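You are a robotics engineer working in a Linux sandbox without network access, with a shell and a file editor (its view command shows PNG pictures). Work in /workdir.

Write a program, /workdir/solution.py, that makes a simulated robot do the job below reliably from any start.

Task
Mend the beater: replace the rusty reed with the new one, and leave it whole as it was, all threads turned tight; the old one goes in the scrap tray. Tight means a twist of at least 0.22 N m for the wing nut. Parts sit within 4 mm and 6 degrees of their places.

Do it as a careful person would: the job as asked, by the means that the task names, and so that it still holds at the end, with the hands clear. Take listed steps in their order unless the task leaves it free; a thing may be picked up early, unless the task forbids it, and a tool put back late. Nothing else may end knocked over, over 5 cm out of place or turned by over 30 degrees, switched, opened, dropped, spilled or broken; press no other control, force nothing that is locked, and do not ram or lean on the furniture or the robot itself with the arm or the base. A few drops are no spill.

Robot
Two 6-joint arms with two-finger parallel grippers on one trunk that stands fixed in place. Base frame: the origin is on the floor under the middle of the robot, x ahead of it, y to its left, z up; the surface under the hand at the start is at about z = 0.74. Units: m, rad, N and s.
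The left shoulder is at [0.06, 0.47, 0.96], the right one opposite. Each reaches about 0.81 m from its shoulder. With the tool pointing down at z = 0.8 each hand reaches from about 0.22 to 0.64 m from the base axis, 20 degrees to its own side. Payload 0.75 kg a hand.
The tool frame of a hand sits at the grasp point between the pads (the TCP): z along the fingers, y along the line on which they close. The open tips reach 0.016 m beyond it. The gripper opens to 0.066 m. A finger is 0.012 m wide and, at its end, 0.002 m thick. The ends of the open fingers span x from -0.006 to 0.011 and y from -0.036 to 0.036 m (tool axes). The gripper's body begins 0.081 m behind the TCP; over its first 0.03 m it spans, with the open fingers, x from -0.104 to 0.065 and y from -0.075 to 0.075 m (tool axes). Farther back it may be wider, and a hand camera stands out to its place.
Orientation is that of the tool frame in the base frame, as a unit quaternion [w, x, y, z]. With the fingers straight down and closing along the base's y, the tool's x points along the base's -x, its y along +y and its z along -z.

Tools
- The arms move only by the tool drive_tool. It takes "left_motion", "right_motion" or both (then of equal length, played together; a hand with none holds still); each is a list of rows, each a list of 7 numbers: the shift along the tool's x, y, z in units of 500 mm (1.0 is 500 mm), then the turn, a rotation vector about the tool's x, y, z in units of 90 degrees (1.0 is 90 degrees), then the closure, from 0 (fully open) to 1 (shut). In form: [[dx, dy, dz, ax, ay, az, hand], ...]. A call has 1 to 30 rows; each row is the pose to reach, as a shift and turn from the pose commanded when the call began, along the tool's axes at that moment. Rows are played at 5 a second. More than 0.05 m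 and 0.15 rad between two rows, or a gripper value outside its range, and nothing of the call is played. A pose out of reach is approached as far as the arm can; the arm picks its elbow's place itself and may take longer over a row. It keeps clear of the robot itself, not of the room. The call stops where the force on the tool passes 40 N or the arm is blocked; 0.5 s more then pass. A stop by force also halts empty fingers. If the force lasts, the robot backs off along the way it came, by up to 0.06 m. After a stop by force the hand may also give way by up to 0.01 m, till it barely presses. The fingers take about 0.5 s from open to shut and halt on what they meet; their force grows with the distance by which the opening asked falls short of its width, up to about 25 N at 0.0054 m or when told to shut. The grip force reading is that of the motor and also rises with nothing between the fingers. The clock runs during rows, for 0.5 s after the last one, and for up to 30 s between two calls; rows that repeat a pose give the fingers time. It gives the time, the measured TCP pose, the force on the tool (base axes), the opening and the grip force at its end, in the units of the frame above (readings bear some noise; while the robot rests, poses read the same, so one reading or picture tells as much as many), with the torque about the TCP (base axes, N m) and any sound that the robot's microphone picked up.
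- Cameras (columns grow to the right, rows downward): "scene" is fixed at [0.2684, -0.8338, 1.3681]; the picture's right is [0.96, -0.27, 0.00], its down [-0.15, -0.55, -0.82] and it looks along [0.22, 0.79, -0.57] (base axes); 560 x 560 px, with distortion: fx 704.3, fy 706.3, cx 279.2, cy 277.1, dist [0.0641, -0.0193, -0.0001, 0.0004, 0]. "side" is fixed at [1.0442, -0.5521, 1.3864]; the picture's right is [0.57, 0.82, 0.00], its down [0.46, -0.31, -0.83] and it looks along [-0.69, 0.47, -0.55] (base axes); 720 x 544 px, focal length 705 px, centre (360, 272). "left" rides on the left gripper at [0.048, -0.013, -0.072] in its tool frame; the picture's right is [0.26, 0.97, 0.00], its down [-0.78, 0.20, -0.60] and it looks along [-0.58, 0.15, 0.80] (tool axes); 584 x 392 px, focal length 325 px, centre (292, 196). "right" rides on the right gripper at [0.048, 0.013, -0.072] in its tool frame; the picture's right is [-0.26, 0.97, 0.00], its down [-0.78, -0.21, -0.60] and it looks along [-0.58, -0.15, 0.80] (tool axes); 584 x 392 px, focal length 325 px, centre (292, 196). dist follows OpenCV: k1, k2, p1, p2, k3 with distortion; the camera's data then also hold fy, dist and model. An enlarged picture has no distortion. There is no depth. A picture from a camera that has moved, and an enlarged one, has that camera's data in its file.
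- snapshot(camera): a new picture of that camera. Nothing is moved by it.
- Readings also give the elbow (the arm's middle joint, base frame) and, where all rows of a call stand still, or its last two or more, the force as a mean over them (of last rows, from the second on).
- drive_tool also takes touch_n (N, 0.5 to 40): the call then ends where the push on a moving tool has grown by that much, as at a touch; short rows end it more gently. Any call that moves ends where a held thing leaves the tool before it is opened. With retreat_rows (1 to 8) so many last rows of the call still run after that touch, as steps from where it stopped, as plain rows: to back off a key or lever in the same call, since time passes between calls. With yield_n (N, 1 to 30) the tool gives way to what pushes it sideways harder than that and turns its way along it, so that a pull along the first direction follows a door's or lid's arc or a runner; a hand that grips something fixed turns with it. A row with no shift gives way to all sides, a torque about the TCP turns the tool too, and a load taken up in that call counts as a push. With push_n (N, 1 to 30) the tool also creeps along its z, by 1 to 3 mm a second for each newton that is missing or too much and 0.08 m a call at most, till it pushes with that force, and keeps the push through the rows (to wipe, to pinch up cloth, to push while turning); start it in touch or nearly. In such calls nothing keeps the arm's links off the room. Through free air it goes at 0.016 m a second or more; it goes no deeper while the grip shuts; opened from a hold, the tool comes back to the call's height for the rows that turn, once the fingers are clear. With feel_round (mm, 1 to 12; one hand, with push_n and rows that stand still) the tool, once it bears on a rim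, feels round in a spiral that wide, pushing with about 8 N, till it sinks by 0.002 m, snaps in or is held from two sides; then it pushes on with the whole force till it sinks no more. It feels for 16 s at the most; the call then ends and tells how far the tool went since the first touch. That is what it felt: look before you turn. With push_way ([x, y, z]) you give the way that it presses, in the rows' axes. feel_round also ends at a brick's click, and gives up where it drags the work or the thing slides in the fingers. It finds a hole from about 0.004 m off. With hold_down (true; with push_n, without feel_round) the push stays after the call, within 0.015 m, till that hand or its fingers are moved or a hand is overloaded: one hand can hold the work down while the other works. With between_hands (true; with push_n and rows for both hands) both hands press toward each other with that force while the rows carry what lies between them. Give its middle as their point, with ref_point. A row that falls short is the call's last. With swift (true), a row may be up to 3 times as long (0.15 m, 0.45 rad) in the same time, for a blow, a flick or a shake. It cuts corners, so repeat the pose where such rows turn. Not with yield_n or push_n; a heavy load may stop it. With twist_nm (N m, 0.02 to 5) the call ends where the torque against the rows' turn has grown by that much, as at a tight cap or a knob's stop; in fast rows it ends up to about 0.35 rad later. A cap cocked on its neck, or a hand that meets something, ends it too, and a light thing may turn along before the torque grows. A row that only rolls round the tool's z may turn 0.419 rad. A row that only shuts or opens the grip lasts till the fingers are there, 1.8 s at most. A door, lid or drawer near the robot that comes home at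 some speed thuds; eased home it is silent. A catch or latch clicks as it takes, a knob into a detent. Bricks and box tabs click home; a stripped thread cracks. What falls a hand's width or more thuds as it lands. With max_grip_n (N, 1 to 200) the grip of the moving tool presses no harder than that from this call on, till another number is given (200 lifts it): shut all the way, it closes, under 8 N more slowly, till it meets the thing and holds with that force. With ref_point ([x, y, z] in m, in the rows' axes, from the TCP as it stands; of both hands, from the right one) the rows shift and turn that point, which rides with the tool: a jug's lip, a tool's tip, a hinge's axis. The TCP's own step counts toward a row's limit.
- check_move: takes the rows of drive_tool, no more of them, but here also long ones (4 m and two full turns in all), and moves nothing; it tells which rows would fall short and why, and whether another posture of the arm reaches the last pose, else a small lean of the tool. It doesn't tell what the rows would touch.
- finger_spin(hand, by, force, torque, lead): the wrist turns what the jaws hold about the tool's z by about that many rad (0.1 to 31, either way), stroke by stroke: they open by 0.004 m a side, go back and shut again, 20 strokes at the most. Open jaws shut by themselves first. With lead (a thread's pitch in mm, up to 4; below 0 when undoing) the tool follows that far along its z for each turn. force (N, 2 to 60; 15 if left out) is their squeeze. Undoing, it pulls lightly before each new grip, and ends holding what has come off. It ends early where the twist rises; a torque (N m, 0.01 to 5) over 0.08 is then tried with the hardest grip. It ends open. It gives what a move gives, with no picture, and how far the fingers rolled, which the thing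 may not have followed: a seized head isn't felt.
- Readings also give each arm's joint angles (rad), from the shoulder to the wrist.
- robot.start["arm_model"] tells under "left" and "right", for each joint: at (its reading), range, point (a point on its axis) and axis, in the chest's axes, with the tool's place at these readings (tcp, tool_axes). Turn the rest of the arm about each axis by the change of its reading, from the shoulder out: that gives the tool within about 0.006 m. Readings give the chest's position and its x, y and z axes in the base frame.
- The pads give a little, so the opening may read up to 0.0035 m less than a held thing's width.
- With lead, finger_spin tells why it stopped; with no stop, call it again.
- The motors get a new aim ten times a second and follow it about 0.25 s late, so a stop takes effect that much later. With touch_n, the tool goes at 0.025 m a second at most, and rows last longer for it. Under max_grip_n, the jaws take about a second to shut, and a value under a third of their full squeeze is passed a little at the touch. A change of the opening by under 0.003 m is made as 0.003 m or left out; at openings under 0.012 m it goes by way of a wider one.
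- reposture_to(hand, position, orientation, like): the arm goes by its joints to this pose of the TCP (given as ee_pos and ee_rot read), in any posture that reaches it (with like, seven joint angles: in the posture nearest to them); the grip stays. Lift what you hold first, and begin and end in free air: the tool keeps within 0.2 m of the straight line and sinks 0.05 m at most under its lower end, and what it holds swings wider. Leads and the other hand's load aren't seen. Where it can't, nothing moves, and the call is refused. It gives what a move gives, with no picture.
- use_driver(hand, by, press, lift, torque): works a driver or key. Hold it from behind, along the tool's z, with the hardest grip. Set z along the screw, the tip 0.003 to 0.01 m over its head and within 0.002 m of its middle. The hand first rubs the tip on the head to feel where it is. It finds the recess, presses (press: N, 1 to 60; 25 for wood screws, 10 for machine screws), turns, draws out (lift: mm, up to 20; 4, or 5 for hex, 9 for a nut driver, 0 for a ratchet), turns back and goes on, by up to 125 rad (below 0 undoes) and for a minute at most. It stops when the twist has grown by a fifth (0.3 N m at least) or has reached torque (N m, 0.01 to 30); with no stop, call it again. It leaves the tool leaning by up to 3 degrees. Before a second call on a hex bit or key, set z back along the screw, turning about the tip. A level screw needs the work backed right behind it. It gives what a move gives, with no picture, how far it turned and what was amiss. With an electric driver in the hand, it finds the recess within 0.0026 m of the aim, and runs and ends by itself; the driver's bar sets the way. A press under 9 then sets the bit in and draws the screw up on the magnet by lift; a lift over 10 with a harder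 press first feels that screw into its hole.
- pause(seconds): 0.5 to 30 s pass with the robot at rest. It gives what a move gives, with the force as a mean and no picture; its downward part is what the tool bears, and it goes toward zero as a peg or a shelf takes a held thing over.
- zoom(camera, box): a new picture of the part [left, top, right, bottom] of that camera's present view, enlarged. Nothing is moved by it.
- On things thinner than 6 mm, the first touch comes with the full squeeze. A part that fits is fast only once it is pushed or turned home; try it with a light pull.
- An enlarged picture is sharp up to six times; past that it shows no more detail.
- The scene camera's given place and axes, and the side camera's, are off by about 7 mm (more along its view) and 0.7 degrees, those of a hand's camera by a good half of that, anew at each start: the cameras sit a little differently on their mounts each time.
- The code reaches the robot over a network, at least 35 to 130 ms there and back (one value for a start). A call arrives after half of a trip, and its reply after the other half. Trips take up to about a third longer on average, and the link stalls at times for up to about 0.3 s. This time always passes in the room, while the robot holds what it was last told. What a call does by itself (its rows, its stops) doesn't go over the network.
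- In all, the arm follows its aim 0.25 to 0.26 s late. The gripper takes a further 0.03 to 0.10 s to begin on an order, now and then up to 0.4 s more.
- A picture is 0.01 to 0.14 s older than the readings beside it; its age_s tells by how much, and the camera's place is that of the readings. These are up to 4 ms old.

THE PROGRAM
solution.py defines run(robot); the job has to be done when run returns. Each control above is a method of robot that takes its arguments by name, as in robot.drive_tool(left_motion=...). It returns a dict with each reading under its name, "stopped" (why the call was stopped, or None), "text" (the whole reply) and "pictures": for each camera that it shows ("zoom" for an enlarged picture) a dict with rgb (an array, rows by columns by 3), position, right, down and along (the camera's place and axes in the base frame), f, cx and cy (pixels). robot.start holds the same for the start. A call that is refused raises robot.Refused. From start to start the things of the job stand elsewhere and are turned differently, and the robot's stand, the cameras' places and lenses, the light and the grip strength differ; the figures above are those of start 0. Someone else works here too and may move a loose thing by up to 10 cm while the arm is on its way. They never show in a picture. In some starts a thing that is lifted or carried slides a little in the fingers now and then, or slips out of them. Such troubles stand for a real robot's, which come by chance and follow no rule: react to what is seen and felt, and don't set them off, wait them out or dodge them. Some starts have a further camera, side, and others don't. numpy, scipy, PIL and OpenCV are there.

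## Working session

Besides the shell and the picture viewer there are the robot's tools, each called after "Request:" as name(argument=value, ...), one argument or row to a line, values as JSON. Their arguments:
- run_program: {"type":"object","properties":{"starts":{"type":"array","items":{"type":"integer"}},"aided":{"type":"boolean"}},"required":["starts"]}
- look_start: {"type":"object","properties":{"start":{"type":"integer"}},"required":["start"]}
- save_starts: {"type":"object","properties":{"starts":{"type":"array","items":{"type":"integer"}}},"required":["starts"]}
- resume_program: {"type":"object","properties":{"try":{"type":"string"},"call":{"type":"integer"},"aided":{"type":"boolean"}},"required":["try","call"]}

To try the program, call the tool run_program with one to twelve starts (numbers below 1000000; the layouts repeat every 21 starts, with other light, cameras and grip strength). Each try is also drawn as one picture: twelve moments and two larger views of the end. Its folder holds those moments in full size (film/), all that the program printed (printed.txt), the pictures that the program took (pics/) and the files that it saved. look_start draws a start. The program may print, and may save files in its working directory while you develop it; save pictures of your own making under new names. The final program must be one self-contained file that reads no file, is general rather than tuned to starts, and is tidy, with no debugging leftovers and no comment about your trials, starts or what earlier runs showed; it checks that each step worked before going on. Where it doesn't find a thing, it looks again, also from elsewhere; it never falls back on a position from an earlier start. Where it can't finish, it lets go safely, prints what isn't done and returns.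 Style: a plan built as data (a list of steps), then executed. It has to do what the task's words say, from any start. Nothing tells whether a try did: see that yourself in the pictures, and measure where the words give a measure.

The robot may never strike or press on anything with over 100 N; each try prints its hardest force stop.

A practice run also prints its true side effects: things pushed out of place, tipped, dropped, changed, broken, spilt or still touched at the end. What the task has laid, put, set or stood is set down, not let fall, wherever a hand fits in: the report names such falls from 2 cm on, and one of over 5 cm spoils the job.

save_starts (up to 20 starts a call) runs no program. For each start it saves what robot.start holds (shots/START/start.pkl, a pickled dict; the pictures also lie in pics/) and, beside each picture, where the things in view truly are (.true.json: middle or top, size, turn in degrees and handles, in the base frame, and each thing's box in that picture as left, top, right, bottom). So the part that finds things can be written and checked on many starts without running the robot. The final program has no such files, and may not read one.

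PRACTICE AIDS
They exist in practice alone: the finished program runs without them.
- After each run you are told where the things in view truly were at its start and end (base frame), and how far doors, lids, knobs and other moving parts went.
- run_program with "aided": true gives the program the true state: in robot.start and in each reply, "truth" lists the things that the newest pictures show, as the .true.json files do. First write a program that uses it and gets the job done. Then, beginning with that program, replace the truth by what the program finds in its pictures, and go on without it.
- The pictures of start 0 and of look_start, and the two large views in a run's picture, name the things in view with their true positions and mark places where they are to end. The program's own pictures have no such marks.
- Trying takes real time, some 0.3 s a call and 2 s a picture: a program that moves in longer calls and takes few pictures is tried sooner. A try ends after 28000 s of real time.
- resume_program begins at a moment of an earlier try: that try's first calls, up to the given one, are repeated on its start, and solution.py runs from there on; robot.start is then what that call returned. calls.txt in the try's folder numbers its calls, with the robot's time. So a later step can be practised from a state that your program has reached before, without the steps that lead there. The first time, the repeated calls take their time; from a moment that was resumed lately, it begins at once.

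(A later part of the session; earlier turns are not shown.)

```bash
cd /workdir; cat runs/031_start318/trace.txt | tail -n 40; echo; cat runs/031_start319/trace.txt | tail -n 50; grep -n TROUBLE runs/031_start3*/trace.txt | cut -c1-260
```

```text
162 stroke z136.18 j-1.97 T-0.06 w0.0388 
168 stroke z136.65 j-1.97 T-0.09 w0.039 
171 stroke z137.11 j-1.97 T-0.10 w0.039 
174 stroke z137.62 j-1.96 T-0.10 w0.039 
178 stroke z138.10 j-1.93 T-0.05 w0.039 
182 stroke z138.58 j-1.91 T-0.05 w0.039 
185 stroke z139.08 j-1.91 T-0.09 w0.039 
190 stroke z139.56 j-1.89 T0.02 w0.037 
194 stroke z140.04 j-1.86 T-0.06 w0.0388 
199 stroke z140.54 j-1.84 T-0.06 w0.0369 
203 stroke z141.00 j-1.82 T0.01 w0.0372 
209 stroke z141.50 j-1.82 T0.04 w0.0382 
211 stroke z142.00 j-1.81 T-0.03 w0.0388 
212 shut_on left left nut w0.0388
214 see_load True w0.0388 [ -1.34   0.26  20.19   0.91 179.57   0.95]
216 see_load True w0.0388 [ -1.41   0.24  20.29   1.02 179.49   1.08]
[6] take off the cap call 221 t 647
228 shut_on left cap w0.0336
230 see_load True w0.0336 [   4.3     0.03   19.03 -117.35 -117.79   18.35]
232 see_load True w0.0336 [   5.11    0.16   22.22 -117.22 -117.51   18.81]
[7] lay the rusty reed in the tray call 237 t 688
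244 shut_on left rusty reed w0.0063
246 see_load True w0.0063 [  2.27   1.28  67.21 126.75 127.03  -0.8 ]
248 share_in_tray left camera mat 0.000
249 share_in_tray scene camera mat 0.000
[8] see the rusty reed lie in the tray call 254 t 732
257 share_in_tray left camera wood 0.783
[9] set the new reed in the frame call 257 t 741
265 shut_on right new reed w0.007
267 see_load True w0.007 [  20.75   -0.76   67.64  117.11 -117.05  -19.87]
270 see_load True w0.0097 [  10.8    -3.3    81.85  123.82 -125.39  -10.45]
271 see_load True w0.0097 [   7.83   -5.6    81.48  125.27 -126.12  -11.58]
271 TROUBLE ('the right arm cannot go straight there',) run>carry_out>fit_reed>fit>line
272 TROUBLE ('no arm can take the new reed where it has to go',) <module>>run>carry_out>fit_reed>take
273 TROUBLE ('no arm can take the new reed where it has to go',) <module>>run>carry_out>fit_reed>take
274 TROUBLE ('no arm can take the new reed where it has to go',) <module>>run>carry_out>fit_reed>take
275 TROUBLE ('no arm can take the new reed where it has to go',) <module>>run>carry_out>fit_reed>take
276 TROUBLE ('no arm can take the new reed where it has to go',) <module>>run>carry_out>fit_reed>take
277 TROUBLE ('no arm can take the new reed where it has to go',) <module>>run>carry_out>fit_reed>take
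end 277 793.0

[0] find the beater call 0 t 0
[1] find the new reed call 26 t 74
[2] find the scrap tray call 32 t 120
[3] bring the beater within reach call 38 t 138
45 shut_on right beater w0.0336
[4] take off the right nut call 54 t 183
61 stroke z135.44 j-1.98 T-0.05 w0.0389 
65 stroke z135.95 j-1.98 T-0.03 w0.0389 
68 stroke z136.46 j-1.98 T-0.02 w0.0389 
73 stroke z136.95 j-1.93 T-0.04 w0.0389 
77 stroke z137.45 j-1.93 T-0.05 w0.0389 
83 stroke z137.96 j-1.91 T-0.08 w0.0389 
86 stroke z138.45 j-1.91 T-0.03 w0.0389 
92 stroke z138.92 j-1.90 T-0.07 w0.0389 
99 stroke z139.43 j-1.90 T-0.05 w0.0389 
105 stroke z139.95 j-1.89 T-0.06 w0.0382 
110 stroke z140.45 j-1.85 T-0.00 w0.0372 
115 stroke z140.92 j-1.80 T-0.09 w0.0389 
121 stroke z141.42 j-1.79 T-0.05 w0.0382 
123 stroke z141.91 j-1.79 T-0.01 w0.0389 
124 shut_on right right nut w0.0389
126 see_load True w0.0389 [  -2.01   -0.48   20.34 -179.93    0.57    0.58]
128 see_load True w0.0389 [  -1.96   -0.48   20.15 -179.83    0.5     0.06]
[5] take off the left nut call 133 t 383
141 stroke z135.37 j-1.99 T-0.00 w0.0389 
146 stroke z136.26 j-1.99 T-0.04 w0.0389 
149 stroke z137.26 j-1.98 T-0.07 w0.0389 
156 stroke z137.93 j-1.96 T-0.07 w0.0389 
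160 stroke z138.49 j-1.95 T-0.04 w0.0391 
167 stroke z139.05 j-1.92 T-0.10 w0.0389 
174 stroke z139.50 j-1.93 T-0.07 w0.038 
181 stroke z139.98 j-1.90 T-0.03 w0.0367 
188 stroke z140.42 j-1.90 T-0.02 w0.037 
194 stroke z140.85 j-1.87 T-0.11 w0.0382 
201 stroke z141.24 j-1.83 T-0.04 w0.0389 
203 stroke z141.73 j-1.83 T-0.11 w0.0389 
204 shut_on left left nut w0.0389
206 see_load True w0.0389 [ -2.21   0.85  20.48 177.28   1.35   7.32]
210 TROUBLE ('the beater is not where it was',) <lambda>>unscrew>raise_load>confirm>miss
222 TROUBLE ('the beater is not to be found',) carry_out>_recover>recover>seek>find
233 TROUBLE ('the beater is not to be found',) carry_out>_recover>recover>seek>find
244 TROUBLE ('the beater is not to be found',) carry_out>_recover>recover>seek>find
255 TROUBLE ('the beater is not to be found',) carry_out>_recover>recover>seek>find
266 TROUBLE ('the beater is not to be found',) carry_out>_recover>recover>seek>find
277 TROUBLE ('the beater is not to be found',) carry_out>_recover>recover>seek>find
end 277 1285.0
runs/031_start302/trace.txt:94:332 TROUBLE ('the left arm was stopped: stopped in row 5 (left hand): the held thing left the tool; the commanded pose is now the measured one',) carry_out>fit_cap>fit>travel>check
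runs/031_start315/trace.txt:92:342 TROUBLE ('the right nut has been moved',) screw_on>take>lift_out>reach_for>confirm
runs/031_start316/trace.txt:68:286 TROUBLE ('the new reed has caught on the frame',) fit_reed>fit>enter>g>align
runs/031_start316/trace.txt:86:325 TROUBLE ('the cap has been moved',) fit_cap>take>lift_out>reach_for>confirm
runs/031_start318/trace.txt:59:271 TROUBLE ('the right arm cannot go straight there',) run>carry_out>fit_reed>fit>line
runs/031_start318/trace.txt:60:272 TROUBLE ('no arm can take the new reed where it has to go',) <module>>run>carry_out>fit_reed>take
runs/031_start318/trace.txt:61:273 TROUBLE ('no arm can take the new reed where it has to go',) <module>>run>carry_out>fit_reed>take
runs/031_start318/trace.txt:62:274 TROUBLE ('no arm can take the new reed where it has to go',) <module>>run>carry_out>fit_reed>take
runs/031_start318/trace.txt:63:275 TROUBLE ('no arm can take the new reed where it has to go',) <module>>run>carry_out>fit_reed>take
runs/031_start318/trace.txt:64:276 TROUBLE ('no arm can take the new reed where it has to go',) <module>>run>carry_out>fit_reed>take
runs/031_start318/trace.txt:65:277 TROUBLE ('no arm can take the new reed where it has to go',) <module>>run>carry_out>fit_reed>take
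runs/031_start319/trace.txt:39:210 TROUBLE ('the beater is not where it was',) <lambda>>unscrew>raise_load>confirm>miss
runs/031_start319/trace.txt:40:222 TROUBLE ('the beater is not to be found',) carry_out>_recover>recover>seek>find
runs/031_start319/trace.txt:41:233 TROUBLE ('the beater is not to be found',) carry_out>_recover>recover>seek>find
runs/031_start319/trace.txt:42:244 TROUBLE ('the beater is not to be found',) carry_out>_recover>recover>seek>find
runs/031_start319/trace.txt:43:255 TROUBLE ('the beater is not to be found',) carry_out>_recover>recover>seek>find
runs/031_start319/trace.txt:44:266 TROUBLE ('the beater is not to be found',) carry_out>_recover>recover>seek>find
runs/031_start319/trace.txt:45:277 TROUBLE ('the beater is not to be found',) carry_out>_recover>recover>seek>find
```

View /workdir/runs/031_start319/film.png

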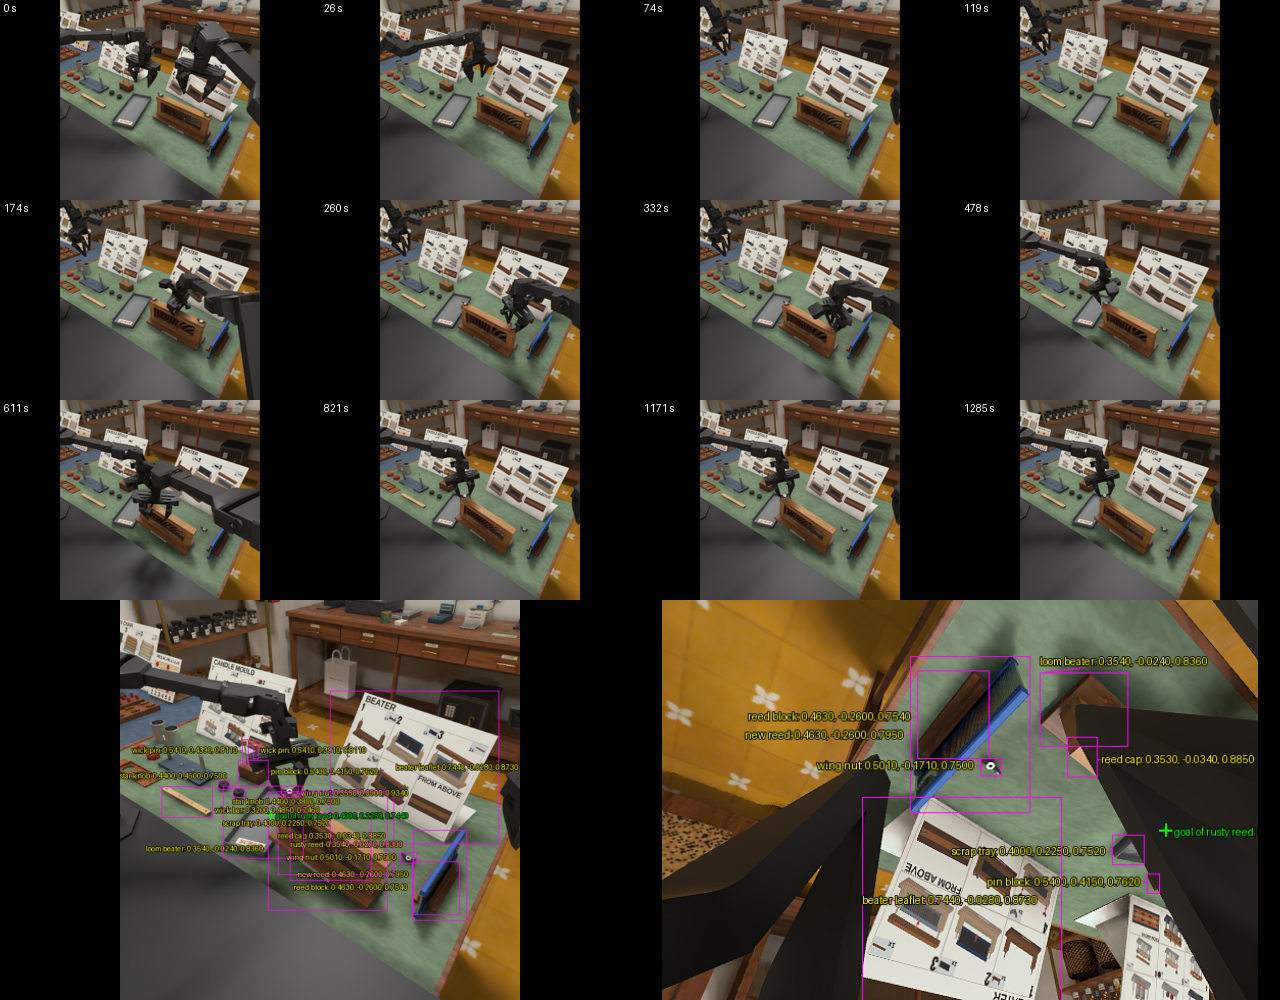

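```bash
cd /workdir; cat src/e_arm.py src/g_moves.py
```

```text
# ---------------------------------------------------------------- the arms

UPPER_ARM, FOREARM, HAND_LENGTH = np.array([0.0595, 0, 0.3]), 0.3, 0.2
JOINT_AXES = np.array([Z, Y, Y, Z, Y, Z])
JOINT_RANGE = np.array([(-1.7, 1.7), (-1.2, 1.17), (0.55, 2.7), (-1.9, 1.9), (0.3, 2.12), (-2.92, 2.92)])
WEIGHTS = {1: ((0.02, 0, 0.2), 8.0), 2: ((0, 0, 0.15), 7.0), 5: ((0.01, 0, 0.09), 6.0)}    # link: where, N
DROOP = np.array([0, 20, 9, 0, 0, 0]) * 1e-3            # rad by which the joints rest beyond their aim,
DRAG = np.array([1.6, 13, 6, 2.8, 2.5, 4]) * 1e-3       # by which they trail it,
JERK = np.array([1.2, 3, 3.5, 2, 2.5, 2.5]) * 1e-3      # and by which a small step of theirs comes out amiss
RUN_UP = np.array([7, 10, 12, 10, 10, 10]) * 1e-3       # rad that they must move to come to rest alike each time
SLACK = np.array([0.8, 1, 1.2, 2.5, 2, 1.5]) * 1e-3     # rad of the readings' error that change with posture
ROLL = np.eye(6)[5]
WRIST_REACH, FULL_OPENING = 0.59, 0.066
FINGER_TIP = np.array([3.6, 0, 15.4]) * MM
DOWN = turned(Y * np.pi)


def links(q):
    """The frames after each of the six joints, and the tool's, from the shoulder."""
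    frames, here = [], np.eye(4)
    for angle, axis, reach in zip(q, JOINT_AXES, (0 * Z, 0 * Z, UPPER_ARM, FOREARM * Z, 0 * Z, 0 * Z)):
        here = here @ pose(reach, turn(axis * angle))
        frames.append(here)
    return np.array(frames + [here @ pose(HAND_LENGTH * Z)])


def joint_rates(frames, point):
    """How a point of the tool shifts, and the tool turns, with each joint."""
    axes = np.einsum("jab,jb->ja", frames[:6, :3, :3], JOINT_AXES)
    return np.r_[np.cross(axes, point - frames[:6, :3, 3]).T, axes.T]


def joints_for(tool):
    """Joint angles for a tool pose seen from the shoulder, elbow up; the arm is straight where it is too far."""
    wrist = tool[:3, 3] - HAND_LENGTH * tool[:3, 2]
    out, upper = np.hypot(*wrist[:2]), norm(UPPER_ARM)
    bend = np.arccos(np.clip((wrist @ wrist - upper ** 2 - FOREARM ** 2) / (2 * upper * FOREARM), -1, 1))
    kink = np.arctan2(UPPER_ARM[0], UPPER_ARM[2])
    lean = np.arctan2(out, wrist[2]) - np.arctan2(FOREARM * np.sin(bend), upper + FOREARM * np.cos(bend))
    q = [np.arctan2(wrist[1], wrist[0]), lean - kink, bend + kink]
    rest = (turn(Z * q[0]) @ turn(Y * (q[1] + q[2]))).T @ tool[:3, :3]
    return np.r_[q, np.arctan2(rest[1, 2], rest[0, 2]), np.arccos(np.clip(rest[2, 2], -1, 1)),
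                 np.arctan2(rest[2, 1], -rest[2, 0])]


def ease_of(q):
    """How far (rad) the joints stay from their limits; below zero they are beyond them."""
    return min((q - JOINT_RANGE[:, 0]).min(), (JOINT_RANGE[:, 1] - q).min())


class Arm(Thing):
    """An arm, as the tool's true pose. Its value: the joint readings' offsets, their slack, and their sag by load."""

    def __init__(self, belief, side, link):
        self.link, self.sign = link, 1 if side == "left" else -1
        self.shoulder = np.array([0.06, 0.47 * self.sign, 0.96])
        foot = Thing(belief, "shoulder", value=pose(self.shoulder), doubt=doubts(1.2, 1.2, 0.15))
        doubt = np.r_[0.024, 0.02, 0.02, 0.06, 0.045, 0.055, SLACK, 0, 0.0012, 0.003, 0.008, 0.008, 0]
        super().__init__(belief, side, PALM, foot, np.zeros(18), doubt)
        usual, rates = links((0.8 * -self.sign, 0.45, 1.2, 0, 1.45, 0)), np.zeros((3, len(belief.cov)))
        rates[:, self.slot][:, :6] = joint_rates(usual, usual[-1, :3, 3])[:3]
        belief.measure(rates, np.zeros(3), np.full(3, 10 * MM))      # the offsets turn the tool more than they shift it
        self.fingers = [Thing(belief, "finger", finger(s), self) for s in (-1, 1)]
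        s = -self.sign
        mount = np.c_[(-0.256 * s, 0.9667, 0), (-0.7757, -0.2054 * s, -0.5967), (-0.5768, -0.1527 * s, 0.8025)]
        mount = pose((0.048, 0.0129 * s, -0.0723), Rotation.from_matrix(mount).as_matrix())
        self.camera = Thing(belief, side + " camera", (), self, mount, doubts(2.4, 2.4, 0.3, 0.3))
        self.camera.loosen(doubts(up=4.5), own_axes=True)
        self.joints = self.aim = self.cached = self.load = self.grasp = self.held_width = None
        self.offset, self.way, self.opening = DROOP.copy(), np.zeros(6), FULL_OPENING

    stepped = staticmethod(np.add)

    def read(self, reply):
        """Take in the readings."""
        q = np.array(reply[self.name + "_joint angles"])[[0, 1, 3, 4, 5, 6]]
        q *= (-1, 1, 1, -1, 1, -1) if self.name == "left" else 1
        frames = links(q)
        rates = joint_rates(frames, frames[-1, :3, 3])[:3]
        miss = reply[self.name + "_ee_pos"] - self.shoulder - frames[-1, :3, 3]
        q += rates.T @ np.linalg.solve(rates @ rates.T + 0.02 * np.eye(3), miss)
        if self.joints is not None:
            kept = np.exp(-norm((q - self.joints) * (1, 1, 1, 1, 1, 0.1)) / 0.4 - 0.01)
            scale = np.ones(len(self.belief.cov))
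            scale[self.slot][6:12] = kept
            self.belief.cov *= np.outer(scale, scale)
            self.value = self.value * scale[self.slot]
            self.loosen(np.r_[np.zeros(6), SLACK * np.sqrt(1 - kept ** 2), np.zeros(6)])
        self.joints, self.cached = q, None
        self.torques = sum(joint_rates(frames, at(frames[i], where))[2] * -weight * (np.arange(6) <= i)
                           for i, (where, weight) in WEIGHTS.items()) - (0, 6, 2.7, 0, 0, 0)
        self.width, self.twist = reply[self.name + "_width"], -frames[-1, :3, 2] @ reply[self.name + "_torque"]
        for s, thing in zip((-1, 1), self.fingers):
            thing.value = pose(Y * s * self.width / 2)

    @property
    def errors(self):
        return self.value[:6] + self.value[6:12] + self.value[12:] * self.torques

    @property
    def frames(self):
        if self.cached is None or self.cached[0] is not self.value:
            self.cached = self.value, links(self.joints + self.errors)
        return self.parent.pose @ self.cached[1]

    @property
    def pose(self):
        return self.frames[-1]

    def own_rates(self):
        rates = joint_rates(self.frames, np.zeros(3))
        return np.c_[rates, rates, rates * self.torques]

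    def solids(self, q=None):
        frames = self.frames if q is None else self.parent.pose @ links(q + self.errors)
        return [(PALM, frames[-1])] + [(shape, frames[i]) for i, shape in LINKS.items()]

    def finger_solids(self, tool, opening):
        return [(thing.shape, tool @ pose(Y * s * opening / 2)) for s, thing in zip((-1, 1), self.fingers)]

    def body(self, q):
        """The arm with its fingers and its load, as they would be at these readings."""
        solids = self.solids(q)
        move = solids[0][1] @ inv(self.pose)
        riders = [thing for thing in self.belief.things if thing is not self and thing.rides_on(self)]
        return solids + [(shape, move @ where) for thing in riders for shape, where in thing.solids()]

    def solve(self, target):
        """The joint readings at which the tool would truly be at this pose."""
        return joints_for(inv(self.parent.pose) @ target) - self.errors

    def ease(self, target):
        return ease_of(self.solve(target))

    def hoisted(self, target, height):
        """The pose so far above another, drawn in where the arm is too short."""
        target = raised(target, height)
        wrist = at(target, -HAND_LENGTH * Z) - self.shoulder
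        excess = max(np.hypot(*wrist[:2]) - np.sqrt(max(WRIST_REACH ** 2 - wrist[2] ** 2, 0.04)), 0)
        return pose(-excess * unit(wrist * (1, 1, 0))) @ target

    def backed(self, tool, distance):
        """A tool pose drawn back from what the fingers are round: up, unless the hand lies over."""
        upright = abs(tool[2, 1]) < np.sin(12 * DEG) and tilt_of(tool) > 138 * DEG
        back = raised(tool, distance) if upright else tool @ pose(-Z * distance)
        return self.hoisted(back, 0) if distance > 0.03 else back

    def commanded(self, aim=None):
        return pose(self.shoulder) @ links(self.aim if aim is None else aim)[-1]

    def synchronise(self):
        """Make the commanded pose a known one."""
        self.aim, self.offset = self.joints - DROOP, DROOP.copy()
        x, y, z, w = Rotation.from_matrix(self.commanded()[:3, :3]).as_quat()
        self.link.call("reposture_to", hand=self.name, position=self.commanded()[:3, 3].tolist(),
                       orientation=[float(v) for v in (w, x, y, z)])

    def drive(self, aims, openings=None, **options):
        """Play joint aims, a row each; gives why the robot stopped, if it did."""
        openings = np.broadcast_to(self.opening if openings is None else openings, len(aims))
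        for first in range(0, len(aims), 30):
            start, rows, spin = inv(self.commanded()), [], np.zeros(3)
            for aim, opening in zip(aims[first:first + 30], openings[first:]):
                step = start @ self.commanded(aim)
                short = turn_of(step)
                spin = min(short, short - 2 * np.pi * unit(short), key=lambda v: norm(v - spin))
                rows.append(np.r_[step[:3, 3] / 0.5, spin / (np.pi / 2), 1 - opening / FULL_OPENING].tolist())
                last, self.opening = aim, float(opening)
            stopped = self.link.call("drive_tool", **{self.name + "_motion": rows}, **options)["stopped"]
            self.aim = self.joints - self.offset if stopped else last
            if stopped:
                return stopped
        return None

    def follow(self, path, holds=1, free=True, **options):
        """Lead the joints through readings, aiming past each by what its friction keeps back."""
        aims, here, before = [], self.joints, self.aim
        for q in path:
            moves = np.abs(q - here) > 0.0012
            self.way, here = np.where(moves, np.sign(q - here), self.way), np.where(moves, q, here)
            aim = here - self.offset + DRAG * self.way
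            step = gap(self.commanded(before), self.commanded(aim))
            count = int(max(norm(step[:3]) / 0.047, norm(step[3:]) / 0.14)) + 1
            aims += [before + (aim - before) * (i + 1) / count for i in range(count)]
            before = aim
        stopped = self.drive(aims + [before] * holds, **options)
        if free and not stopped:
            self.offset = self.joints - self.aim + DRAG * self.way
        return stopped

    def line(self, *targets, speed=0.1, **options):
        """Take the tool straight through poses (m/s)."""
        path = []
        for start, target in zip((self.pose,) + targets, targets):
            step = gap(start, target)
            count = int(max(norm(step[:3]) / speed, norm(step[3:]) / min(6 * speed, 0.55)) * 5) + 1
            path += [self.solve(nudged(start, step * (i + 1) / count)) for i in range(count)]
        if any(np.abs(b - a).max() > 0.6 or ease_of(b) < -0.15 for a, b in zip([self.joints] + path, path)):
            raise Trouble(f"the {self.name} arm cannot go straight there")
        return self.follow(path, **options)

    def swing(self, route, speed=0.2):
        """Take the joints straight through these readings."""
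        path = []
        for start, end in zip([self.joints] + route, route):
            distance = norm(links(end)[-1, :3, 3] - links(start)[-1, :3, 3])
            count = int(max(distance / speed, np.abs(end - start).max() / 0.6) * 5) + 1
            path += list(np.linspace(start, end, count + 1)[1:])
        self.offset = (self.offset + DROOP) / 2
        return self.follow(path)

    def rolled(self, angle, pace=0.4):
        """Aims that turn the tool about its own axis, by so many rad a row at most."""
        return list(np.linspace(self.aim, self.aim + ROLL * angle, int(abs(angle) / pace) + 2)[1:])

    def grip(self, opening, rows=1, **options):
        return self.drive([self.aim] * rows, opening, **options)

    def misses(self, target, points):
        """By how much points of the tool and its turn miss a pose, and how that changes with each joint."""
        frames = self.frames
        now = at(frames[-1], points)
        rates = [joint_rates(frames, point) for point in now]
        return (np.r_[(at(target, points) - now).ravel(), gap(frames[-1], target)[3:]],
                np.concatenate([r[:3] for r in rates] + [rates[0][3:]]))

    def settle(self, target, points, across, up, lean, tries):
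        """Work the tool's points to within so many mm of their places, by as few joints as will do."""
        allowed = np.r_[np.tile((across, across, up), len(points)) * MM, [lean * DEG] * 3]
        for _ in range(tries):
            miss, rates = self.misses(target, points)
            miss, rates = miss / allowed, rates / allowed[:, None]
            if np.linalg.norm(miss.reshape(-1, 3), axis=1).max() < 1:
                break
            choices = []
            for used in itertools.product((0, 1), repeat=6):
                part = rates * used
                step = np.linalg.solve(part.T @ part + 100 * np.eye(6), part.T @ miss)
                jerk = JERK * np.where(np.sign(step) == self.way, 1, 1.6)
                if any(used) and np.all(np.abs(step[np.flatnonzero(used)]) > 0.0012):
                    choices.append((norm(part @ step - miss) ** 2 + 0.5 * np.sum((part * jerk) ** 2), step))
            stopped = choices and self.follow([self.joints + min(choices, key=lambda c: c[0])[1]])
            if stopped:
                return stopped
        return None

    def approach(self, target, points, across, up, tries=5):
        """Come down to a pose, the same way again and again, until the tool's points land within so many mm."""
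        q = self.solve(target)
        back = self.solve(raised(target, 0.009)) - q
        way = np.where(back > 0, -1, 1)
        back = -way * np.maximum(np.abs(back), RUN_UP)
        aim = q - self.offset + DRAG * way
        for attempt in range(tries):
            ramp = [aim + back * share for share in (0.8, 0.6, 0.45, 0.3, 0.15, 0, 0)]
            stopped = self.drive([aim + back - 2 * DRAG * way] * 2 + ramp)
            if stopped:
                return stopped
            self.way, self.offset = way, self.joints - aim + DRAG * way
            miss = (at(target, points) - at(self.pose, points)) / MM
            if np.hypot(*miss.T[:2]).max() < across * (1 + 0.1 * attempt) and np.abs(miss[:, 2]).max() < up:
                break
            aim = aim + (q - self.joints) * (0.7 if attempt else 1)
        return None


class Link:
    """The robot, with both arms kept up to date from each of its replies."""

    def __init__(self, robot, belief):
        self.robot, self.reply = robot, robot.start
        self.arms = [Arm(belief, side, self) for side in ("left", "right")]
        for arm in self.arms:
            arm.read(robot.start)

    def call(self, tool, **arguments):
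        reply = getattr(self.robot, tool)(**arguments)
        if "left_ee_pos" in reply:
            self.reply = reply
            for arm in self.arms:
                arm.read(reply)
        return reply


# ---------------------------------------------------------------- getting about

HOIST, HOISTS = 0.035, list(itertools.product(range(8), repeat=2))


def hand(place=(0, 0, 0), heading=0.0, lean=0.0):
    """A tool pose with the fingers down, then swung toward where the camera looks."""
    return flat(*place, heading) @ turned(-Y * lean) @ DOWN


class Mover(Bench):
    """Takes the arms about without touching anything, and finds places to look from."""

    def __init__(self, robot):
        super().__init__(robot)
        self.keep_out = []

    def other(self, arm):
        return self.right if arm is self.left else self.left

    def surroundings(self, *skipped):
        """All solids but those of these things and of what rides on them."""
        things = [thing for thing in self.belief.things if not any(thing.rides_on(skip) for skip in skipped)]
        return [solid for thing in things for solid in thing.solids()] + [(FURNITURE, self.table.pose)] + self.keep_out

    def route(self, arm, target, margin=0.028):
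        """Joint readings that lead to a pose with so much room to spare, the lowest such way; or None."""
        bases = [thing for thing in self.belief.things if thing.parent is self.table and thing.found]
        obstacles = [[solid for thing in self.belief.things if thing.rides_on(base) for solid in thing.solids()]
                     for base in bases + [self.other(arm)]]
        obstacles += [[solid] for solid in [(FURNITURE, self.table.pose)] + self.keep_out]
        obstacles, end = [Solids(solids) for solids in obstacles], arm.solve(target)

        def rooms(q):
            body = Solids(arm.body(q))
            return np.array([body.room(obstacle) for obstacle in obstacles])

        ends = [(links(q)[-1, :2, 3], rooms(q)) for q in (arm.joints, end)]
        if ends[1][1].min() < -0.002 or ease_of(end) < -0.05:
            return None

        @functools.cache
        def clear(a, b):
            distance = norm(links(a)[-1, :3, 3] - links(b)[-1, :3, 3])
            count = int(max(distance / 0.02, np.abs(np.subtract(b, a)).max() / 0.12))
            for q in np.linspace(a, b, count + 2)[1:]:
                need = np.minimum(*(room + 0.2 * norm(links(q)[-1, :2, 3] - place) for place, room in ends))
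                if np.any(rooms(q) < np.minimum(need, margin) - 0.003):
                    return False
            return True

        ups, downs = ([np.clip(arm.solve(arm.hoisted(place, HOIST * i)), *JOINT_RANGE.T) for i in range(1, 8)]
                      for place in (arm.pose, target))
        lows, aside = np.array([arm.pose[2, 3], target[2, 3]]), arm.solve(self.rest_pose(arm))
        head_on = np.clip(arm.solve(arm.hoisted(target @ pose(-0.1 * Z), 0)), *JOINT_RANGE.T)
        for detour in ([], [aside], [head_on], [np.r_[aside[:3], q[3:]] for q in (arm.joints, end)]):
            for up, down in sorted(HOISTS, key=lambda both: max(lows + HOIST * np.array(both)) + 0.001 * sum(both)):
                route = ups[:up] + detour + downs[:down][::-1] + [end]
                if all(clear(tuple(a), tuple(b)) for a, b in zip([arm.joints] + route, route)):
                    return route
        return None

    def travel(self, arm, target):
        route = self.route(arm, target)
        if route is None and self.rest(self.other(arm)):
            route = self.route(arm, target)
        route = route or self.route(arm, target, 0.012)
        if route is None:
            raise Trouble(f"the {arm.name} arm finds no free way")
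        self.check(arm, arm.swing(route, 0.12 if arm.load else 0.22))

    def check(self, arm, stopped):
        if stopped:
            raise Trouble(f"the {arm.name} arm was stopped: {stopped}")

    @staticmethod
    def rest_pose(arm):
        return hand((0.3, 0.38 * arm.sign, 1.1), -50 * DEG * arm.sign, 8 * DEG)

    def rest(self, arm):
        """Take an empty hand out of the way; gives whether it moved."""
        away = norm(gap(arm.pose, self.rest_pose(arm))[:3]) > 0.05 and not arm.load
        route = away and self.route(arm, self.rest_pose(arm))
        if route:
            self.check(arm, arm.swing(route, 0.25))
        return bool(route)

    def clear_hands(self):
        for arm in sorted(self.arms, key=lambda arm: -abs(arm.pose[1, 3])):
            self.rest(arm)

    def vantages(self, arm, points, heading, slope, distance, leeway):
        """Tool poses from which the arm's camera sees the points, the best first.

        It looks, as nearly as may be, along that heading, by that slope off the vertical and from that far;
        the heading may be missed by so many degrees."""
        lens, mount, found = self.lenses[arm.camera], arm.camera.value, []
        screens, middle = self.other(arm).solids(), (points.min(axis=0) + points.max(axis=0)) / 2
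        swerves = [s for s in (0, 15, -15, 30, -30, 50, -50, 75, -75, 110, -110, 180) if abs(s) <= leeway]
        changes = itertools.product(swerves, (0, -12, 12, -25, 25), (1, 1.2, 0.85, 1.45, 1.8), (0.4, 0.2, 0))
        for swerve, tip, scale, above in changes:
            way = mount[:3, :3] @ unit(Z - above * Y)
            axes = hand((0, 0, 0), heading + swerve * DEG, slope + tip * DEG - np.arccos(way[2]))[:3, :3]
            eye = middle - axes @ way * distance * scale
            tool = pose(eye - axes @ mount[:3, 3], axes)
            if arm.ease(tool) > 0.03:
                shown = lens.inside(lens.pixels(points, tool @ mount), 15)
                shown &= ~blocked(eye, points, screens + arm.finger_solids(tool, arm.width), 0.002)
                found.append((abs(swerve) / 60 + abs(tip) / 25 + 2.5 * abs(np.log(scale)) - 4 * shown.mean(), tool))
        return [tool for _, tool in sorted(found, key=lambda option: option[0])]

    def go_to_look(self, arm, points, heading, slope, distance, reserved=(), leeway=180):
        """Take a free arm's camera to the best such place that it can get to; gives whether there was one."""
        around, barred = Solids(self.surroundings(arm) + list(reserved)), []
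        for tool in [] if arm.load else self.vantages(arm, points, heading, slope, distance, leeway):
            fresh = all(norm(tool[:3, 3] - place) > 0.04 for place in barred)
            if fresh and len(barred) < 10 and Solids(arm.body(arm.solve(tool))).room(around) > 0.025:
                route = self.route(arm, tool)
                if route:
                    self.check(arm, arm.swing(route))
                    return True
                barred.append(tool[:3, 3])
        return False

    def nearest_arm(self, thing):
        return min(self.arms, key=lambda arm: norm(arm.shoulder - thing.pose[:3, 3]) + bool(arm.load))

    def verify(self, thing):
        """Have a hand's camera look at a thing from two sides; gives whether it showed, or None without a look."""
        arm = self.nearest_arm(thing)
        points, small, shown = corners(self.group(thing)), thing.shape is NUT, []
        for heading in (-90 * arm.sign, 0):
            if self.go_to_look(arm, points, heading * DEG, 30 * DEG, 0.2 if small else 0.32):
                view = self.view(arm.camera, points if small else None)
                shown.append(self.see_again(view, thing, MOVED))
                self.mat.add(view)
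        self.rest(arm)
        return any(shown) if shown else None

    def examine(self, part):
        """Look at a part that may have fallen from side after side; gives whether one view bore out another."""
        arm, parent, points, blanks = self.nearest_arm(part), part.parent, corners([part]), 0
        self.rest(self.other(arm))
        self.mark_found(part, False)
        for heading in np.array([-25, -85, 25, -130, -55, 0]) * DEG * arm.sign:
            if blanks < 2 and self.go_to_look(arm, points, heading, 42 * DEG, 0.3, leeway=30):
                view, value = self.view(arm.camera, points if part.shape is NUT else None), part.value
                self.see_again(view, self.frame if parent is self.table else parent, NUDGED)
                if part.found and self.see(view, [part], need=0.82):
                    if part is not self.cap or self.tell_faces(view):
                        return True
                    continue
                before, fits = self.belief.state(), []
                self.mark_found(part, True)
                for lie in self.lies(part, parent, value):
                    part.place(*lie)
                    fits.append(sight(view, [part]))
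                    self.belief.restore(before)
                best = max(fits, key=lambda fit: fit.score)
                self.belief.restore(best.state if best.is_good(0.72) else before)
                self.mark_found(part, best.is_good(0.72))
                blanks = 0 if part.found else blanks + 1
        self.mark_found(part, False)
        return False

    def views_round(self, place, reach, distance):
        """Views of the table round a place: the scene camera's, then each hand's from several sides."""
        region = place + min(0.7 * reach, 0.15) * np.array([X, -X, Y, -Y])
        window = np.r_[region, region + Z * 0.03] if reach < 0.2 else None
        self.clear_hands()
        yield self.view(self.scene, window)
        for side, arm in itertools.product((0, -70, 70), sorted(self.arms, key=lambda arm: norm(arm.shoulder - place))):
            self.rest(self.other(arm))
            if self.go_to_look(arm, region, (side - 30 * arm.sign) * DEG, 30 * DEG, distance):
                yield self.view(arm.camera, window)

    def find(self, thing, near, reach=0.15, verify=None):
        """Search for a thing round a pose, view by view, till what is found stands up to a closer look."""
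        self.mark_found(thing, False)
        for view in self.views_round(near[:3, 3], reach, 0.3 if thing.shape is NUT else 0.36):
            before = self.belief.state()
            if self.search(view, thing, near, reach):
                if (verify or self.verify)(thing) is not False:
                    return
                self.belief.restore(before)
                self.mark_found(thing, False)
        raise Trouble(f"the {thing.name} is not to be found")
```

```bash
cd /workdir; for d in runs/030_start3* runs/031_start3*; do awk -v d=$d 'BEGIN{s=""} /^\[/{if(step==4||step==5) s=s" | n="n" z="z; step=substr($1,2)+0; n=0} /stroke/{n++; z=$3} END{print d, s}' $d/trace.txt; done; cat src/h_plans.py
```

```text
runs/030_start301  | n=14 z=z141.90 | n=14 z=z141.81
runs/030_start302  | n=14 z=z141.84 | n=15 z=z142.05
runs/030_start303  | n=14 z=z141.77 | n=14 z=z141.94
runs/030_start304  | n=14 z=z141.92 | n=15 z=z142.05
runs/030_start305  | n=14 z=z141.77 | n=15 z=z142.14
runs/030_start306  | n=14 z=z141.75 | n=14 z=z141.87
runs/030_start307  | n=14 z=z141.81 | n=13 z=z141.80
runs/030_start308  | n=14 z=z141.78 | n=14 z=z141.98
runs/030_start309  | n=15 z=z142.19 | n=13 z=z141.92
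runs/030_start310  | n=14 z=z141.86 | n=14 z=z141.92
runs/030_start311  | n=14 z=z141.84 | n=15 z=z142.18
runs/030_start312  | n=14 z=z141.86 | n=15 z=z142.12
runs/031_start302  | n=15 z=z142.11 | n=14 z=z141.82
runs/031_start313  | n=14 z=z141.88 | n=14 z=z141.78
runs/031_start314  | n=14 z=z141.93 | n=15 z=z141.79
runs/031_start315  | n=14 z=z141.84 | n=14 z=z142.00
runs/031_start316  | n=14 z=z141.82 | n=14 z=z142.09
runs/031_start317  | n=14 z=z141.75 | n=15 z=z142.04
runs/031_start318  | n=14 z=z141.81 | n=15 z=z142.00
runs/031_start319  | n=14 z=z141.91
runs/031_start320  | n=15 z=z142.02 | n=15 z=z142.15
runs/031_start321  | n=15 z=z141.93 | n=14 z=z141.77
runs/031_start322  | n=15 z=z142.08 | n=14 z=z141.84
runs/031_start323  | n=14 z=z141.83 | n=15 z=z142.18


# ---------------------------------------------------------------- choosing grasps and places

# The tool's pose on a thing, what speaks against it, and the hand's opening when it holds and when it comes or goes.
Grasp = collections.namedtuple("Grasp", "tool cost width opening")
# A kind of thing's proper grasps and those for an awkward lie, how far it is lifted out and its room on the mat.
Handling = collections.namedtuple("Handling", "grasps makeshifts lift space")


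def pinches(top, depth, width, opening, offsets=(0,), headings=(90, -90), lie=np.eye(4)):
    """Grasps across a thing as it lies; the fingers reach so many mm below its top, if the hand's body lets them."""
    found = []
    for offset, lean, heading in itertools.product(offsets, range(-24, 37, 6), headings):
        tool = hand((0, offset * MM, 0), heading * DEG, lean * DEG) @ pose(-FINGER_TIP)
        clearance = min(at(tool, part.corners)[:, 2].min() for part in PALM) / MM
        reach = min(depth - 5 * abs(np.sin(lean * DEG)), clearance - 9)
        cost = 0.3 * (lean / 45) ** 2 + 0.3 * (offset / 30) ** 2 + 0.1 * (lean < 0) + 0.015 * (depth - reach)
        cost += 0.2 * abs(np.cos(heading * DEG))
        found.append(Grasp(inv(lie) @ raised(tool, (top - reach) * MM), cost, width * MM, opening * MM))
    return found


def cheapest(options):
    """The option of least cost, which is its first entry; None if there is none."""
    return min(options, key=lambda option: option[0], default=None)


def is_from_top(grasp):
    return grasp.tool[2, 2] < -0.6


REED_DEPTH, REED_WIDTH, WING_SPAN, NUT_OPENING, CRAMPED = 36, 0.012, 0.04, 0.053, 2.0
FOR_FRAME = Handling(pinches(135, 21, 34, 58), [], 0.012, [])
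ANY_LIE = [grasp._replace(cost=grasp.cost + 0.05 * left)
           for roll, top, width in ((0, 24, 34), (90, 34, 24), (180, 24, 34), (270, 34, 24)) for left in (3.5, 12)
           for offsets in [(-17, 17, -30, 30) + (0,) * (not roll)]
           for grasp in pinches(top, top - left, width, width + 22, offsets, lie=tumbled(roll))]
FOR_CAP = Handling(pinches(24, 20.5, 34, 56), ANY_LIE, 0.05,
                   [box(25, 154, (3, 60)), box(52, 30, (3, 80)), box(78, 30, (80, 200))])
FOR_REED = Handling(pinches(90, REED_DEPTH, 12, 40, (0, -13, 13, -26, 26)), [], 0.04, [box(30, 122, (3, 95))])
BY_THE_HUB = pinches(21, 18, 14.6, 30, headings=(90, -90, 65, -65, 115, -115))
ASLANT = [Grasp(hand(Z * 0.015, heading, lean * DEG) @ pose(np.array([-2.5, 0, -5.5]) * MM),
                0.3 * (lean / 45) ** 2, WING_SPAN, NUT_OPENING)
          for heading in (0, np.pi) for lean in range(-42, 43, 6) if lean]
FOR_NUT = Handling([Grasp(hand(Z * 0.0185, heading), 0, WING_SPAN, NUT_OPENING) for heading in (0, np.pi)],
                   BY_THE_HUB + ASLANT, 0.03, [box(20, 46, (3, 40))])
TRAY_FLOOR, TRAY_SIDE, REED_HEIGHT, LAST_LEAN = 0.004, 0.0595, 0.09, 76 * DEG


class Planner(Mover):
    """Works out which arm holds what, how, and where things are put."""

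    def handling(self, thing):
        return (FOR_FRAME if thing is self.frame else FOR_CAP if thing is self.cap
                else FOR_NUT if thing.shape is NUT else FOR_REED)

    def seat(self, thing):
        """Where a part is put on the frame; a nut, at the start of its thread."""
        if thing.shape is NUT:
            return pose((0, STUD_SPAN if thing is self.nuts["left"] else -STUD_SPAN, THREAD_TOP))
        return CAP_SEAT if thing is self.cap else REED_SEAT

    def neighbours(self, *things):
        """What stands on the table besides these things."""
        return Solids([solid for solid in self.surroundings(*self.arms, *things) if solid[0] is not FURNITURE])

    def choose(self, thing, stations, gone=(), near=(), grasps=None, arms=None):
        """The cost, arm and grasp that best serve to hold a thing at all these poses; None if there is none.

        What is gone will be out of the way by then; the fingers may come close to what is near.
        A cost of CRAMPED or more means that there is next to no room or reach to spare."""
        held, options = thing.parent in self.arms and not grasps, []
        for arm in [thing.parent] if held else arms or self.arms:
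            own = [arm.grasp._replace(tool=inv(thing.value), cost=0)] if held else None
            for grasp in own or grasps or self.handling(thing).grasps:
                eases = (arm.ease(place @ grasp.tool) for place in stations)
                eases = list(itertools.takewhile(lambda ease: ease > -0.02, eases))
                if len(eases) == len(stations):
                    options.append((grasp.cost + max(0.35 - min(eases), 0) + CRAMPED * (min(eases) < 0.06), arm, grasp))
        if not options:
            return None
        wide = Solids(self.surroundings(*self.arms, thing, *gone))
        close = self.neighbours(thing, *gone, *near)
        found = []
        for cost, arm, grasp in sorted(options, key=lambda option: option[0])[:400 if grasps else 30]:
            rooms = (min(Solids(arm.solids(arm.solve(place @ grasp.tool))).room(wide),
                         Solids(arm.finger_solids(place @ grasp.tool, grasp.opening)).room(close) + 0.005)
                     for place in stations)
            rooms = list(itertools.takewhile(lambda room: room > 0.002 * (not held), rooms))
            roomy = len(rooms) == len(stations) and min(rooms) >= 0.007
            if len(rooms) == len(stations) and (roomy or not found):
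                if held or not grasp.width or is_from_top(grasp) or self.meeting(thing, arm, grasp):
                    found.append((cost + CRAMPED * (not roomy), arm, grasp))
                    if roomy:
                        break
        return cheapest(found)

    def ways_out(self, thing, place):
        """A thing's poses from its place out into the free; a reed leaves the frame over the posts, to the front."""
        if self.handling(thing) is FOR_REED and norm(gap(self.frame.pose @ REED_SEAT, place)[:3]) < 0.02:
            return [place, raised(place, 0.091), pose(-0.045 * self.frame.pose[:3, 0]) @ raised(place, 0.105)]
        return [place, raised(place, self.handling(thing).lift)]

    def spot(self, thing, gone=()):
        """The cost, arm and grasp for laying a thing aside, and the free place on the mat for it; or None."""
        here, space, reserved = thing.pose, self.handling(thing).space, []
        if thing.shape is NUT and self.cap.parent is self.old_reed.parent is self.frame:
            for_cap = self.spot(self.cap, [nut for nut in self.nuts.values() if nut.parent is not self.table])
            reserved = [(FOR_CAP.space, for_cap[3])] if for_cap else []
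        yaws = np.arange(0, 360, 45) * DEG if thing.shape is NUT else yaw_of(here) + np.arange(-60, 61, 15) * DEG
        if thing is self.cap and thing.parent is not self.frame:
            yaws = np.r_[-45:46:15, 135:226:15] * DEG
        places = [flat(x, here[1, 3] + y, self.table.pose[2, 3], yaw) for x in np.arange(0.215, 0.62, 0.015)
                  for y in np.arange(-0.3, 0.31, 0.02) for yaw in yaws]
        margins = self.mat.margins(thing.shape, places)
        around = Solids(self.surroundings(*self.arms, thing, *gone) + reserved)
        brink = 0.34 if thing is self.cap else 0.26       # nothing is carried near the table's edge without need
        edgy = 4 * np.maximum(0.035 - margins, 0) + 4 * np.maximum(brink - np.array(places)[:, 0, 3], 0)
        weights = (1, 1, 0, 0, 0, 0.1 * (thing is self.cap))
        ranked = sorted(np.flatnonzero(margins > 0.012), key=lambda i: norm(gap(here, places[i]) * weights) + edgy[i])
        free = ((places[i], edgy[i]) for i in ranked if Solids([(space, places[i])]).room(around) > 0.002)
        start = [] if thing.parent in self.arms else self.ways_out(thing, here)
        seat, proper, found = raised(self.frame.pose @ self.seat(thing), 0.03), self.handling(thing).grasps, []
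        fitters = [arm for arm in self.arms if any(arm.ease(seat @ grasp.tool) > 0 for grasp in proper)]
        for place, drawback in itertools.islice(free, 60 if start else 2000):
            stations = [raised(place, -0.006), raised(place, 0.03)]
            choice = self.choose(thing, start + stations, gone)
            if choice and not start:                  # it has to be picked up again in the proper way
                again = self.choose(thing, stations, gone, grasps=proper, arms=fitters)
                choice = again and (max(choice[0], again[0]),) + choice[1:]
            found += [(choice[0] + drawback,) + choice[1:] + (place,)] if choice else []
            if sum(option[0] < CRAMPED for option in found) >= (8 if start else 40) or (choice and choice[0] < 0.1):
                break
        return cheapest(found)

    def meeting(self, part, giver, hold):
        """Where a hand with this hold on a part can pass it to the other, low down, and that one's grasp; or None."""
        taker, around = self.other(giver), Solids(self.surroundings(*self.arms, part))
        held = Solids([(PALM, hold.tool)] + giver.finger_solids(hold.tool, hold.opening))
        rooms = ((held.room(Solids([(PALM, g.tool)] + taker.finger_solids(g.tool, g.opening))), g)
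                 for g in self.handling(part).makeshifts if is_from_top(g))
        grasps = [grasp._replace(cost=grasp.cost - 20 * min(room, 0.02)) for room, grasp in rooms if room > 0.008]
        for height in np.arange(0.94, 1.2, 0.06):
            options = []
            for x, *angles in itertools.product((0.33, 0.42), range(-150, 0, 30), range(0, 76, 15), range(0, 360, 30)):
                heading, lean, roll = np.array(angles) * DEG
                give = hand((x, 0, height), heading * giver.sign, lean) @ turned(Z * roll)
                if giver.ease(give) > 0.15 and giver.ease(give @ pose(-0.06 * Z)) > 0.05:
                    for grasp in grasps:
                        take = give @ inv(hold.tool) @ grasp.tool
                        if taker.ease(take) > 0.15 and taker.ease(taker.backed(take, 0.08)) > 0.08:
                            ease = min(taker.ease(take), giver.ease(give), 0.4)
                            options.append((grasp.cost - ease, give, take, grasp))
            for _, give, take, grasp in sorted(options, key=lambda option: option[0])[:30]:
                giving = giver.solids(giver.solve(give)) + [(part.shape, give @ inv(hold.tool))]
                taking = [solid for by in (0, 0.024, 0.08)
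                          for solid in taker.solids(taker.solve(taker.backed(take, by)))]
                if Solids(giving).room(Solids(taking)) > 0.008 and Solids(giving + taking).room(around) > 0.03:
                    return give, grasp
        return None

    def raking(self, part):
        """The cost, arm and pose for fingertips that draw a part away from the beater, and that shift; or None."""
        points, away = corners([part]), unit(np.cross(part.pose[:3, 1], Z))
        middle = np.r_[points.mean(axis=0)[:2], points[:, 2].max()]
        distance = away @ (middle - self.frame.pose[:3, 3])
        away, way = away * np.sign(distance), 0.1 - abs(distance)
        heading, behind, grasps = np.arctan2(-away[1], -away[0]), np.ptp(points @ away) / 2 + 0.012, []
        for (back, down), lean, flip in itertools.product(((behind, 0.003), (0.005, 0)), (10, 20, 30, 40), (0, np.pi)):
            tool = hand(middle - back * away - down * Z, heading, lean * DEG) @ turned(Z * flip) @ pose(-FINGER_TIP)
            grasps.append(Grasp(inv(part.pose) @ tool, lean / 200 + 0.5 * (not down), 0, FULL_OPENING))
        shift = (way + 0.005) * away
        choice = way > 0.01 and self.choose(part, [part.pose, pose(shift) @ part.pose], grasps=grasps)
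        return choice + (shift,) if choice else None

    def tipping(self, place, side, lean):
        """The shifts of the open hand by which a reed that leans in the tray is let down on the lower finger's tip."""
        def edge(angle):
            return REED_HEIGHT * (side * np.sin(angle) * self.tray.pose[:3, 0] + np.cos(angle) * Z)
        reed = self.old_reed
        depth = REED_HEIGHT - at(inv(reed.value), FINGER_TIP)[2] if reed.parent in self.arms else REED_DEPTH * MM
        out = max(depth - 0.015, 0) * place[:3, 2]
        first = lean + np.arcsin((FULL_OPENING - REED_WIDTH) / 2 / REED_HEIGHT)
        return [pose(out + edge(angle) - edge(first)) @ place for angle in np.linspace(first, LAST_LEAN, 4)]

    def scrap_place(self, gone=()):
        """The cost, arm and grasp for the rusty reed, its way to the tray's wall and how it is let down; or None."""
        reed, found = self.old_reed, []
        start = [] if reed.parent in self.arms else self.ways_out(reed, reed.pose)
        for side, lean, flip in itertools.product((1, -1), np.array((20, 8)) * DEG, (0, np.pi)):
            foot = (-side * (TRAY_SIDE - 0.012), 0, TRAY_FLOOR + 0.004 * np.sin(lean))
            place = self.tray.pose @ pose(foot, turn(Y * side * lean) @ turn(Z * flip))
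            inner = pose(side * 0.018 * self.tray.pose[:3, 0]) @ place
            way = [raised(inner, 0.04), raised(inner, 0.009), raised(place, 0.007), place]
            path = self.tipping(place, side, lean)
            choice = self.choose(reed, start + [way[0], place, path[-1]], gone, [self.tray])
            found += [(choice[0] + 0.1 * (lean < 0.2),) + choice[1:] + (way, path)] if choice else []
        return cheapest(found)

    def seat_for(self, part, gone=()):
        """The cost, arm and grasp for putting a part on the frame, and its seat, any way round; or None."""
        start = [] if part.parent in self.arms else self.ways_out(part, part.pose)
        seats = [self.seat(part) @ turned(Z * yaw * DEG) for yaw in range(0, 360, 30 if part.shape is NUT else 180)]
        choices = [self.choose(part, start + self.ways_out(part, self.frame.pose @ seat), gone) for seat in seats]
        return cheapest(choice + (seat,) for choice, seat in zip(choices, seats) if choice)

    def slide_choice(self, place, least=0.008):
        """The cost, arm and grasp for sliding the beater to a place, and a pose to pass on the way; or None."""
        here, around = self.frame.pose, self.neighbours(self.frame)
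        choice, step = self.choose(self.frame, [here, raised(here, 0.02), place]), gap(here, place)

        def room(where):
            return Solids([(FRAME, where)]).room(around)

        ample = min(0.02, room(here), room(place))
        best, most = None, min(least, 0.7 * ample)
        asides = np.array([0, 10, -10, 22, -22, 35, -35, 50, -50]) * MM
        for aside, share, lead in itertools.product(asides, (0.5, 0.25, 0.75), (0, 0.5, -0.5)):
            if choice and most < ample - 0.002:
                via = nudged(here, np.r_[step[:3] * share + Y * aside, step[3:] * np.clip(share + lead, 0, 1)])
                rooms = (room(nudged(end, gap(end, via) * k)) for k in (1, 0.5, 0.25, 0.75) for end in (here, place))
                rooms = list(itertools.takewhile(lambda found: found > most + 0.001, rooms))
                if len(rooms) == 8:
                    best, most = via, min(rooms)
        return None if best is None else choice + (best,)

    def effort(self):
        """What speaks against doing the job with the beater where it is."""
        nuts, total = list(self.nuts.values()), 0.0
        for plan in (lambda: self.seat_for(self.new_reed, nuts + [self.cap, self.old_reed]),
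                     lambda: self.scrap_place(nuts + [self.cap]), lambda: self.spot(self.cap, nuts),
                     lambda: self.spot(nuts[0]), lambda: self.spot(nuts[1])):
            choice = plan()
            if choice is None:
                return np.inf
            total += choice[0]
        return total

    def work_place(self):
        """Where on the mat the arms can best work on the beater; None if that is where it stands."""
        here, kept = self.frame.pose, self.frame.value
        places = [flat(x, here[1, 3] + y, here[2, 3], yaw * DEG) for x in np.arange(0.35, 0.5, 0.01)
                  for y in np.arange(-0.12, 0.121, 0.015) for yaw in (0, 10, -10, 20, -20)]

        def drawback(place):
            points = at(place, (STUD_SPAN * Y, -STUD_SPAN * Y, 0 * Y))[:, :2]
            far = np.array([np.linalg.norm(points - arm.shoulder[:2], axis=1) for arm in self.arms])
            return (5 * np.maximum(far[:, :2].min(axis=0) - 0.53, 0).sum() + 3 * np.maximum(far[:, 2] - 0.58, 0).sum()
                    + norm(gap(here, place) * (0.5, 0.5, 0, 0, 0, 0.3)))

        around = self.neighbours(self.frame)
        margins = self.mat.margins(FRAME[1:], places)         # at a pinch, the foot's rim may stand over the edge
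        ranked = sorted((drawback(place) + 8 * max(0.035 - margin, 0), i)
                        for i, (place, margin) in enumerate(zip(places, margins)) if margin > 0.003)
        free = (places[i] for _, i in ranked if Solids([(FRAME, places[i])]).room(around) > 0.015)
        found = [(self.effort(), None)]
        for place in itertools.islice(free, 60):
            if sum(effort < CRAMPED for effort, _ in found) > 3 or found[0][0] < 0.3:
                break
            choice = self.slide_choice(place)
            self.frame.value = inv(self.table.pose) @ place
            effort = self.effort() + choice[0] + 0.2 if choice else np.inf
            self.frame.value = kept
            found += [(effort, place)] * bool(effort < np.inf)
        effort, place = cheapest(found)
        if effort == np.inf:
            raise Trouble("there is no place where the arms reach all parts of the beater")
        return place
```

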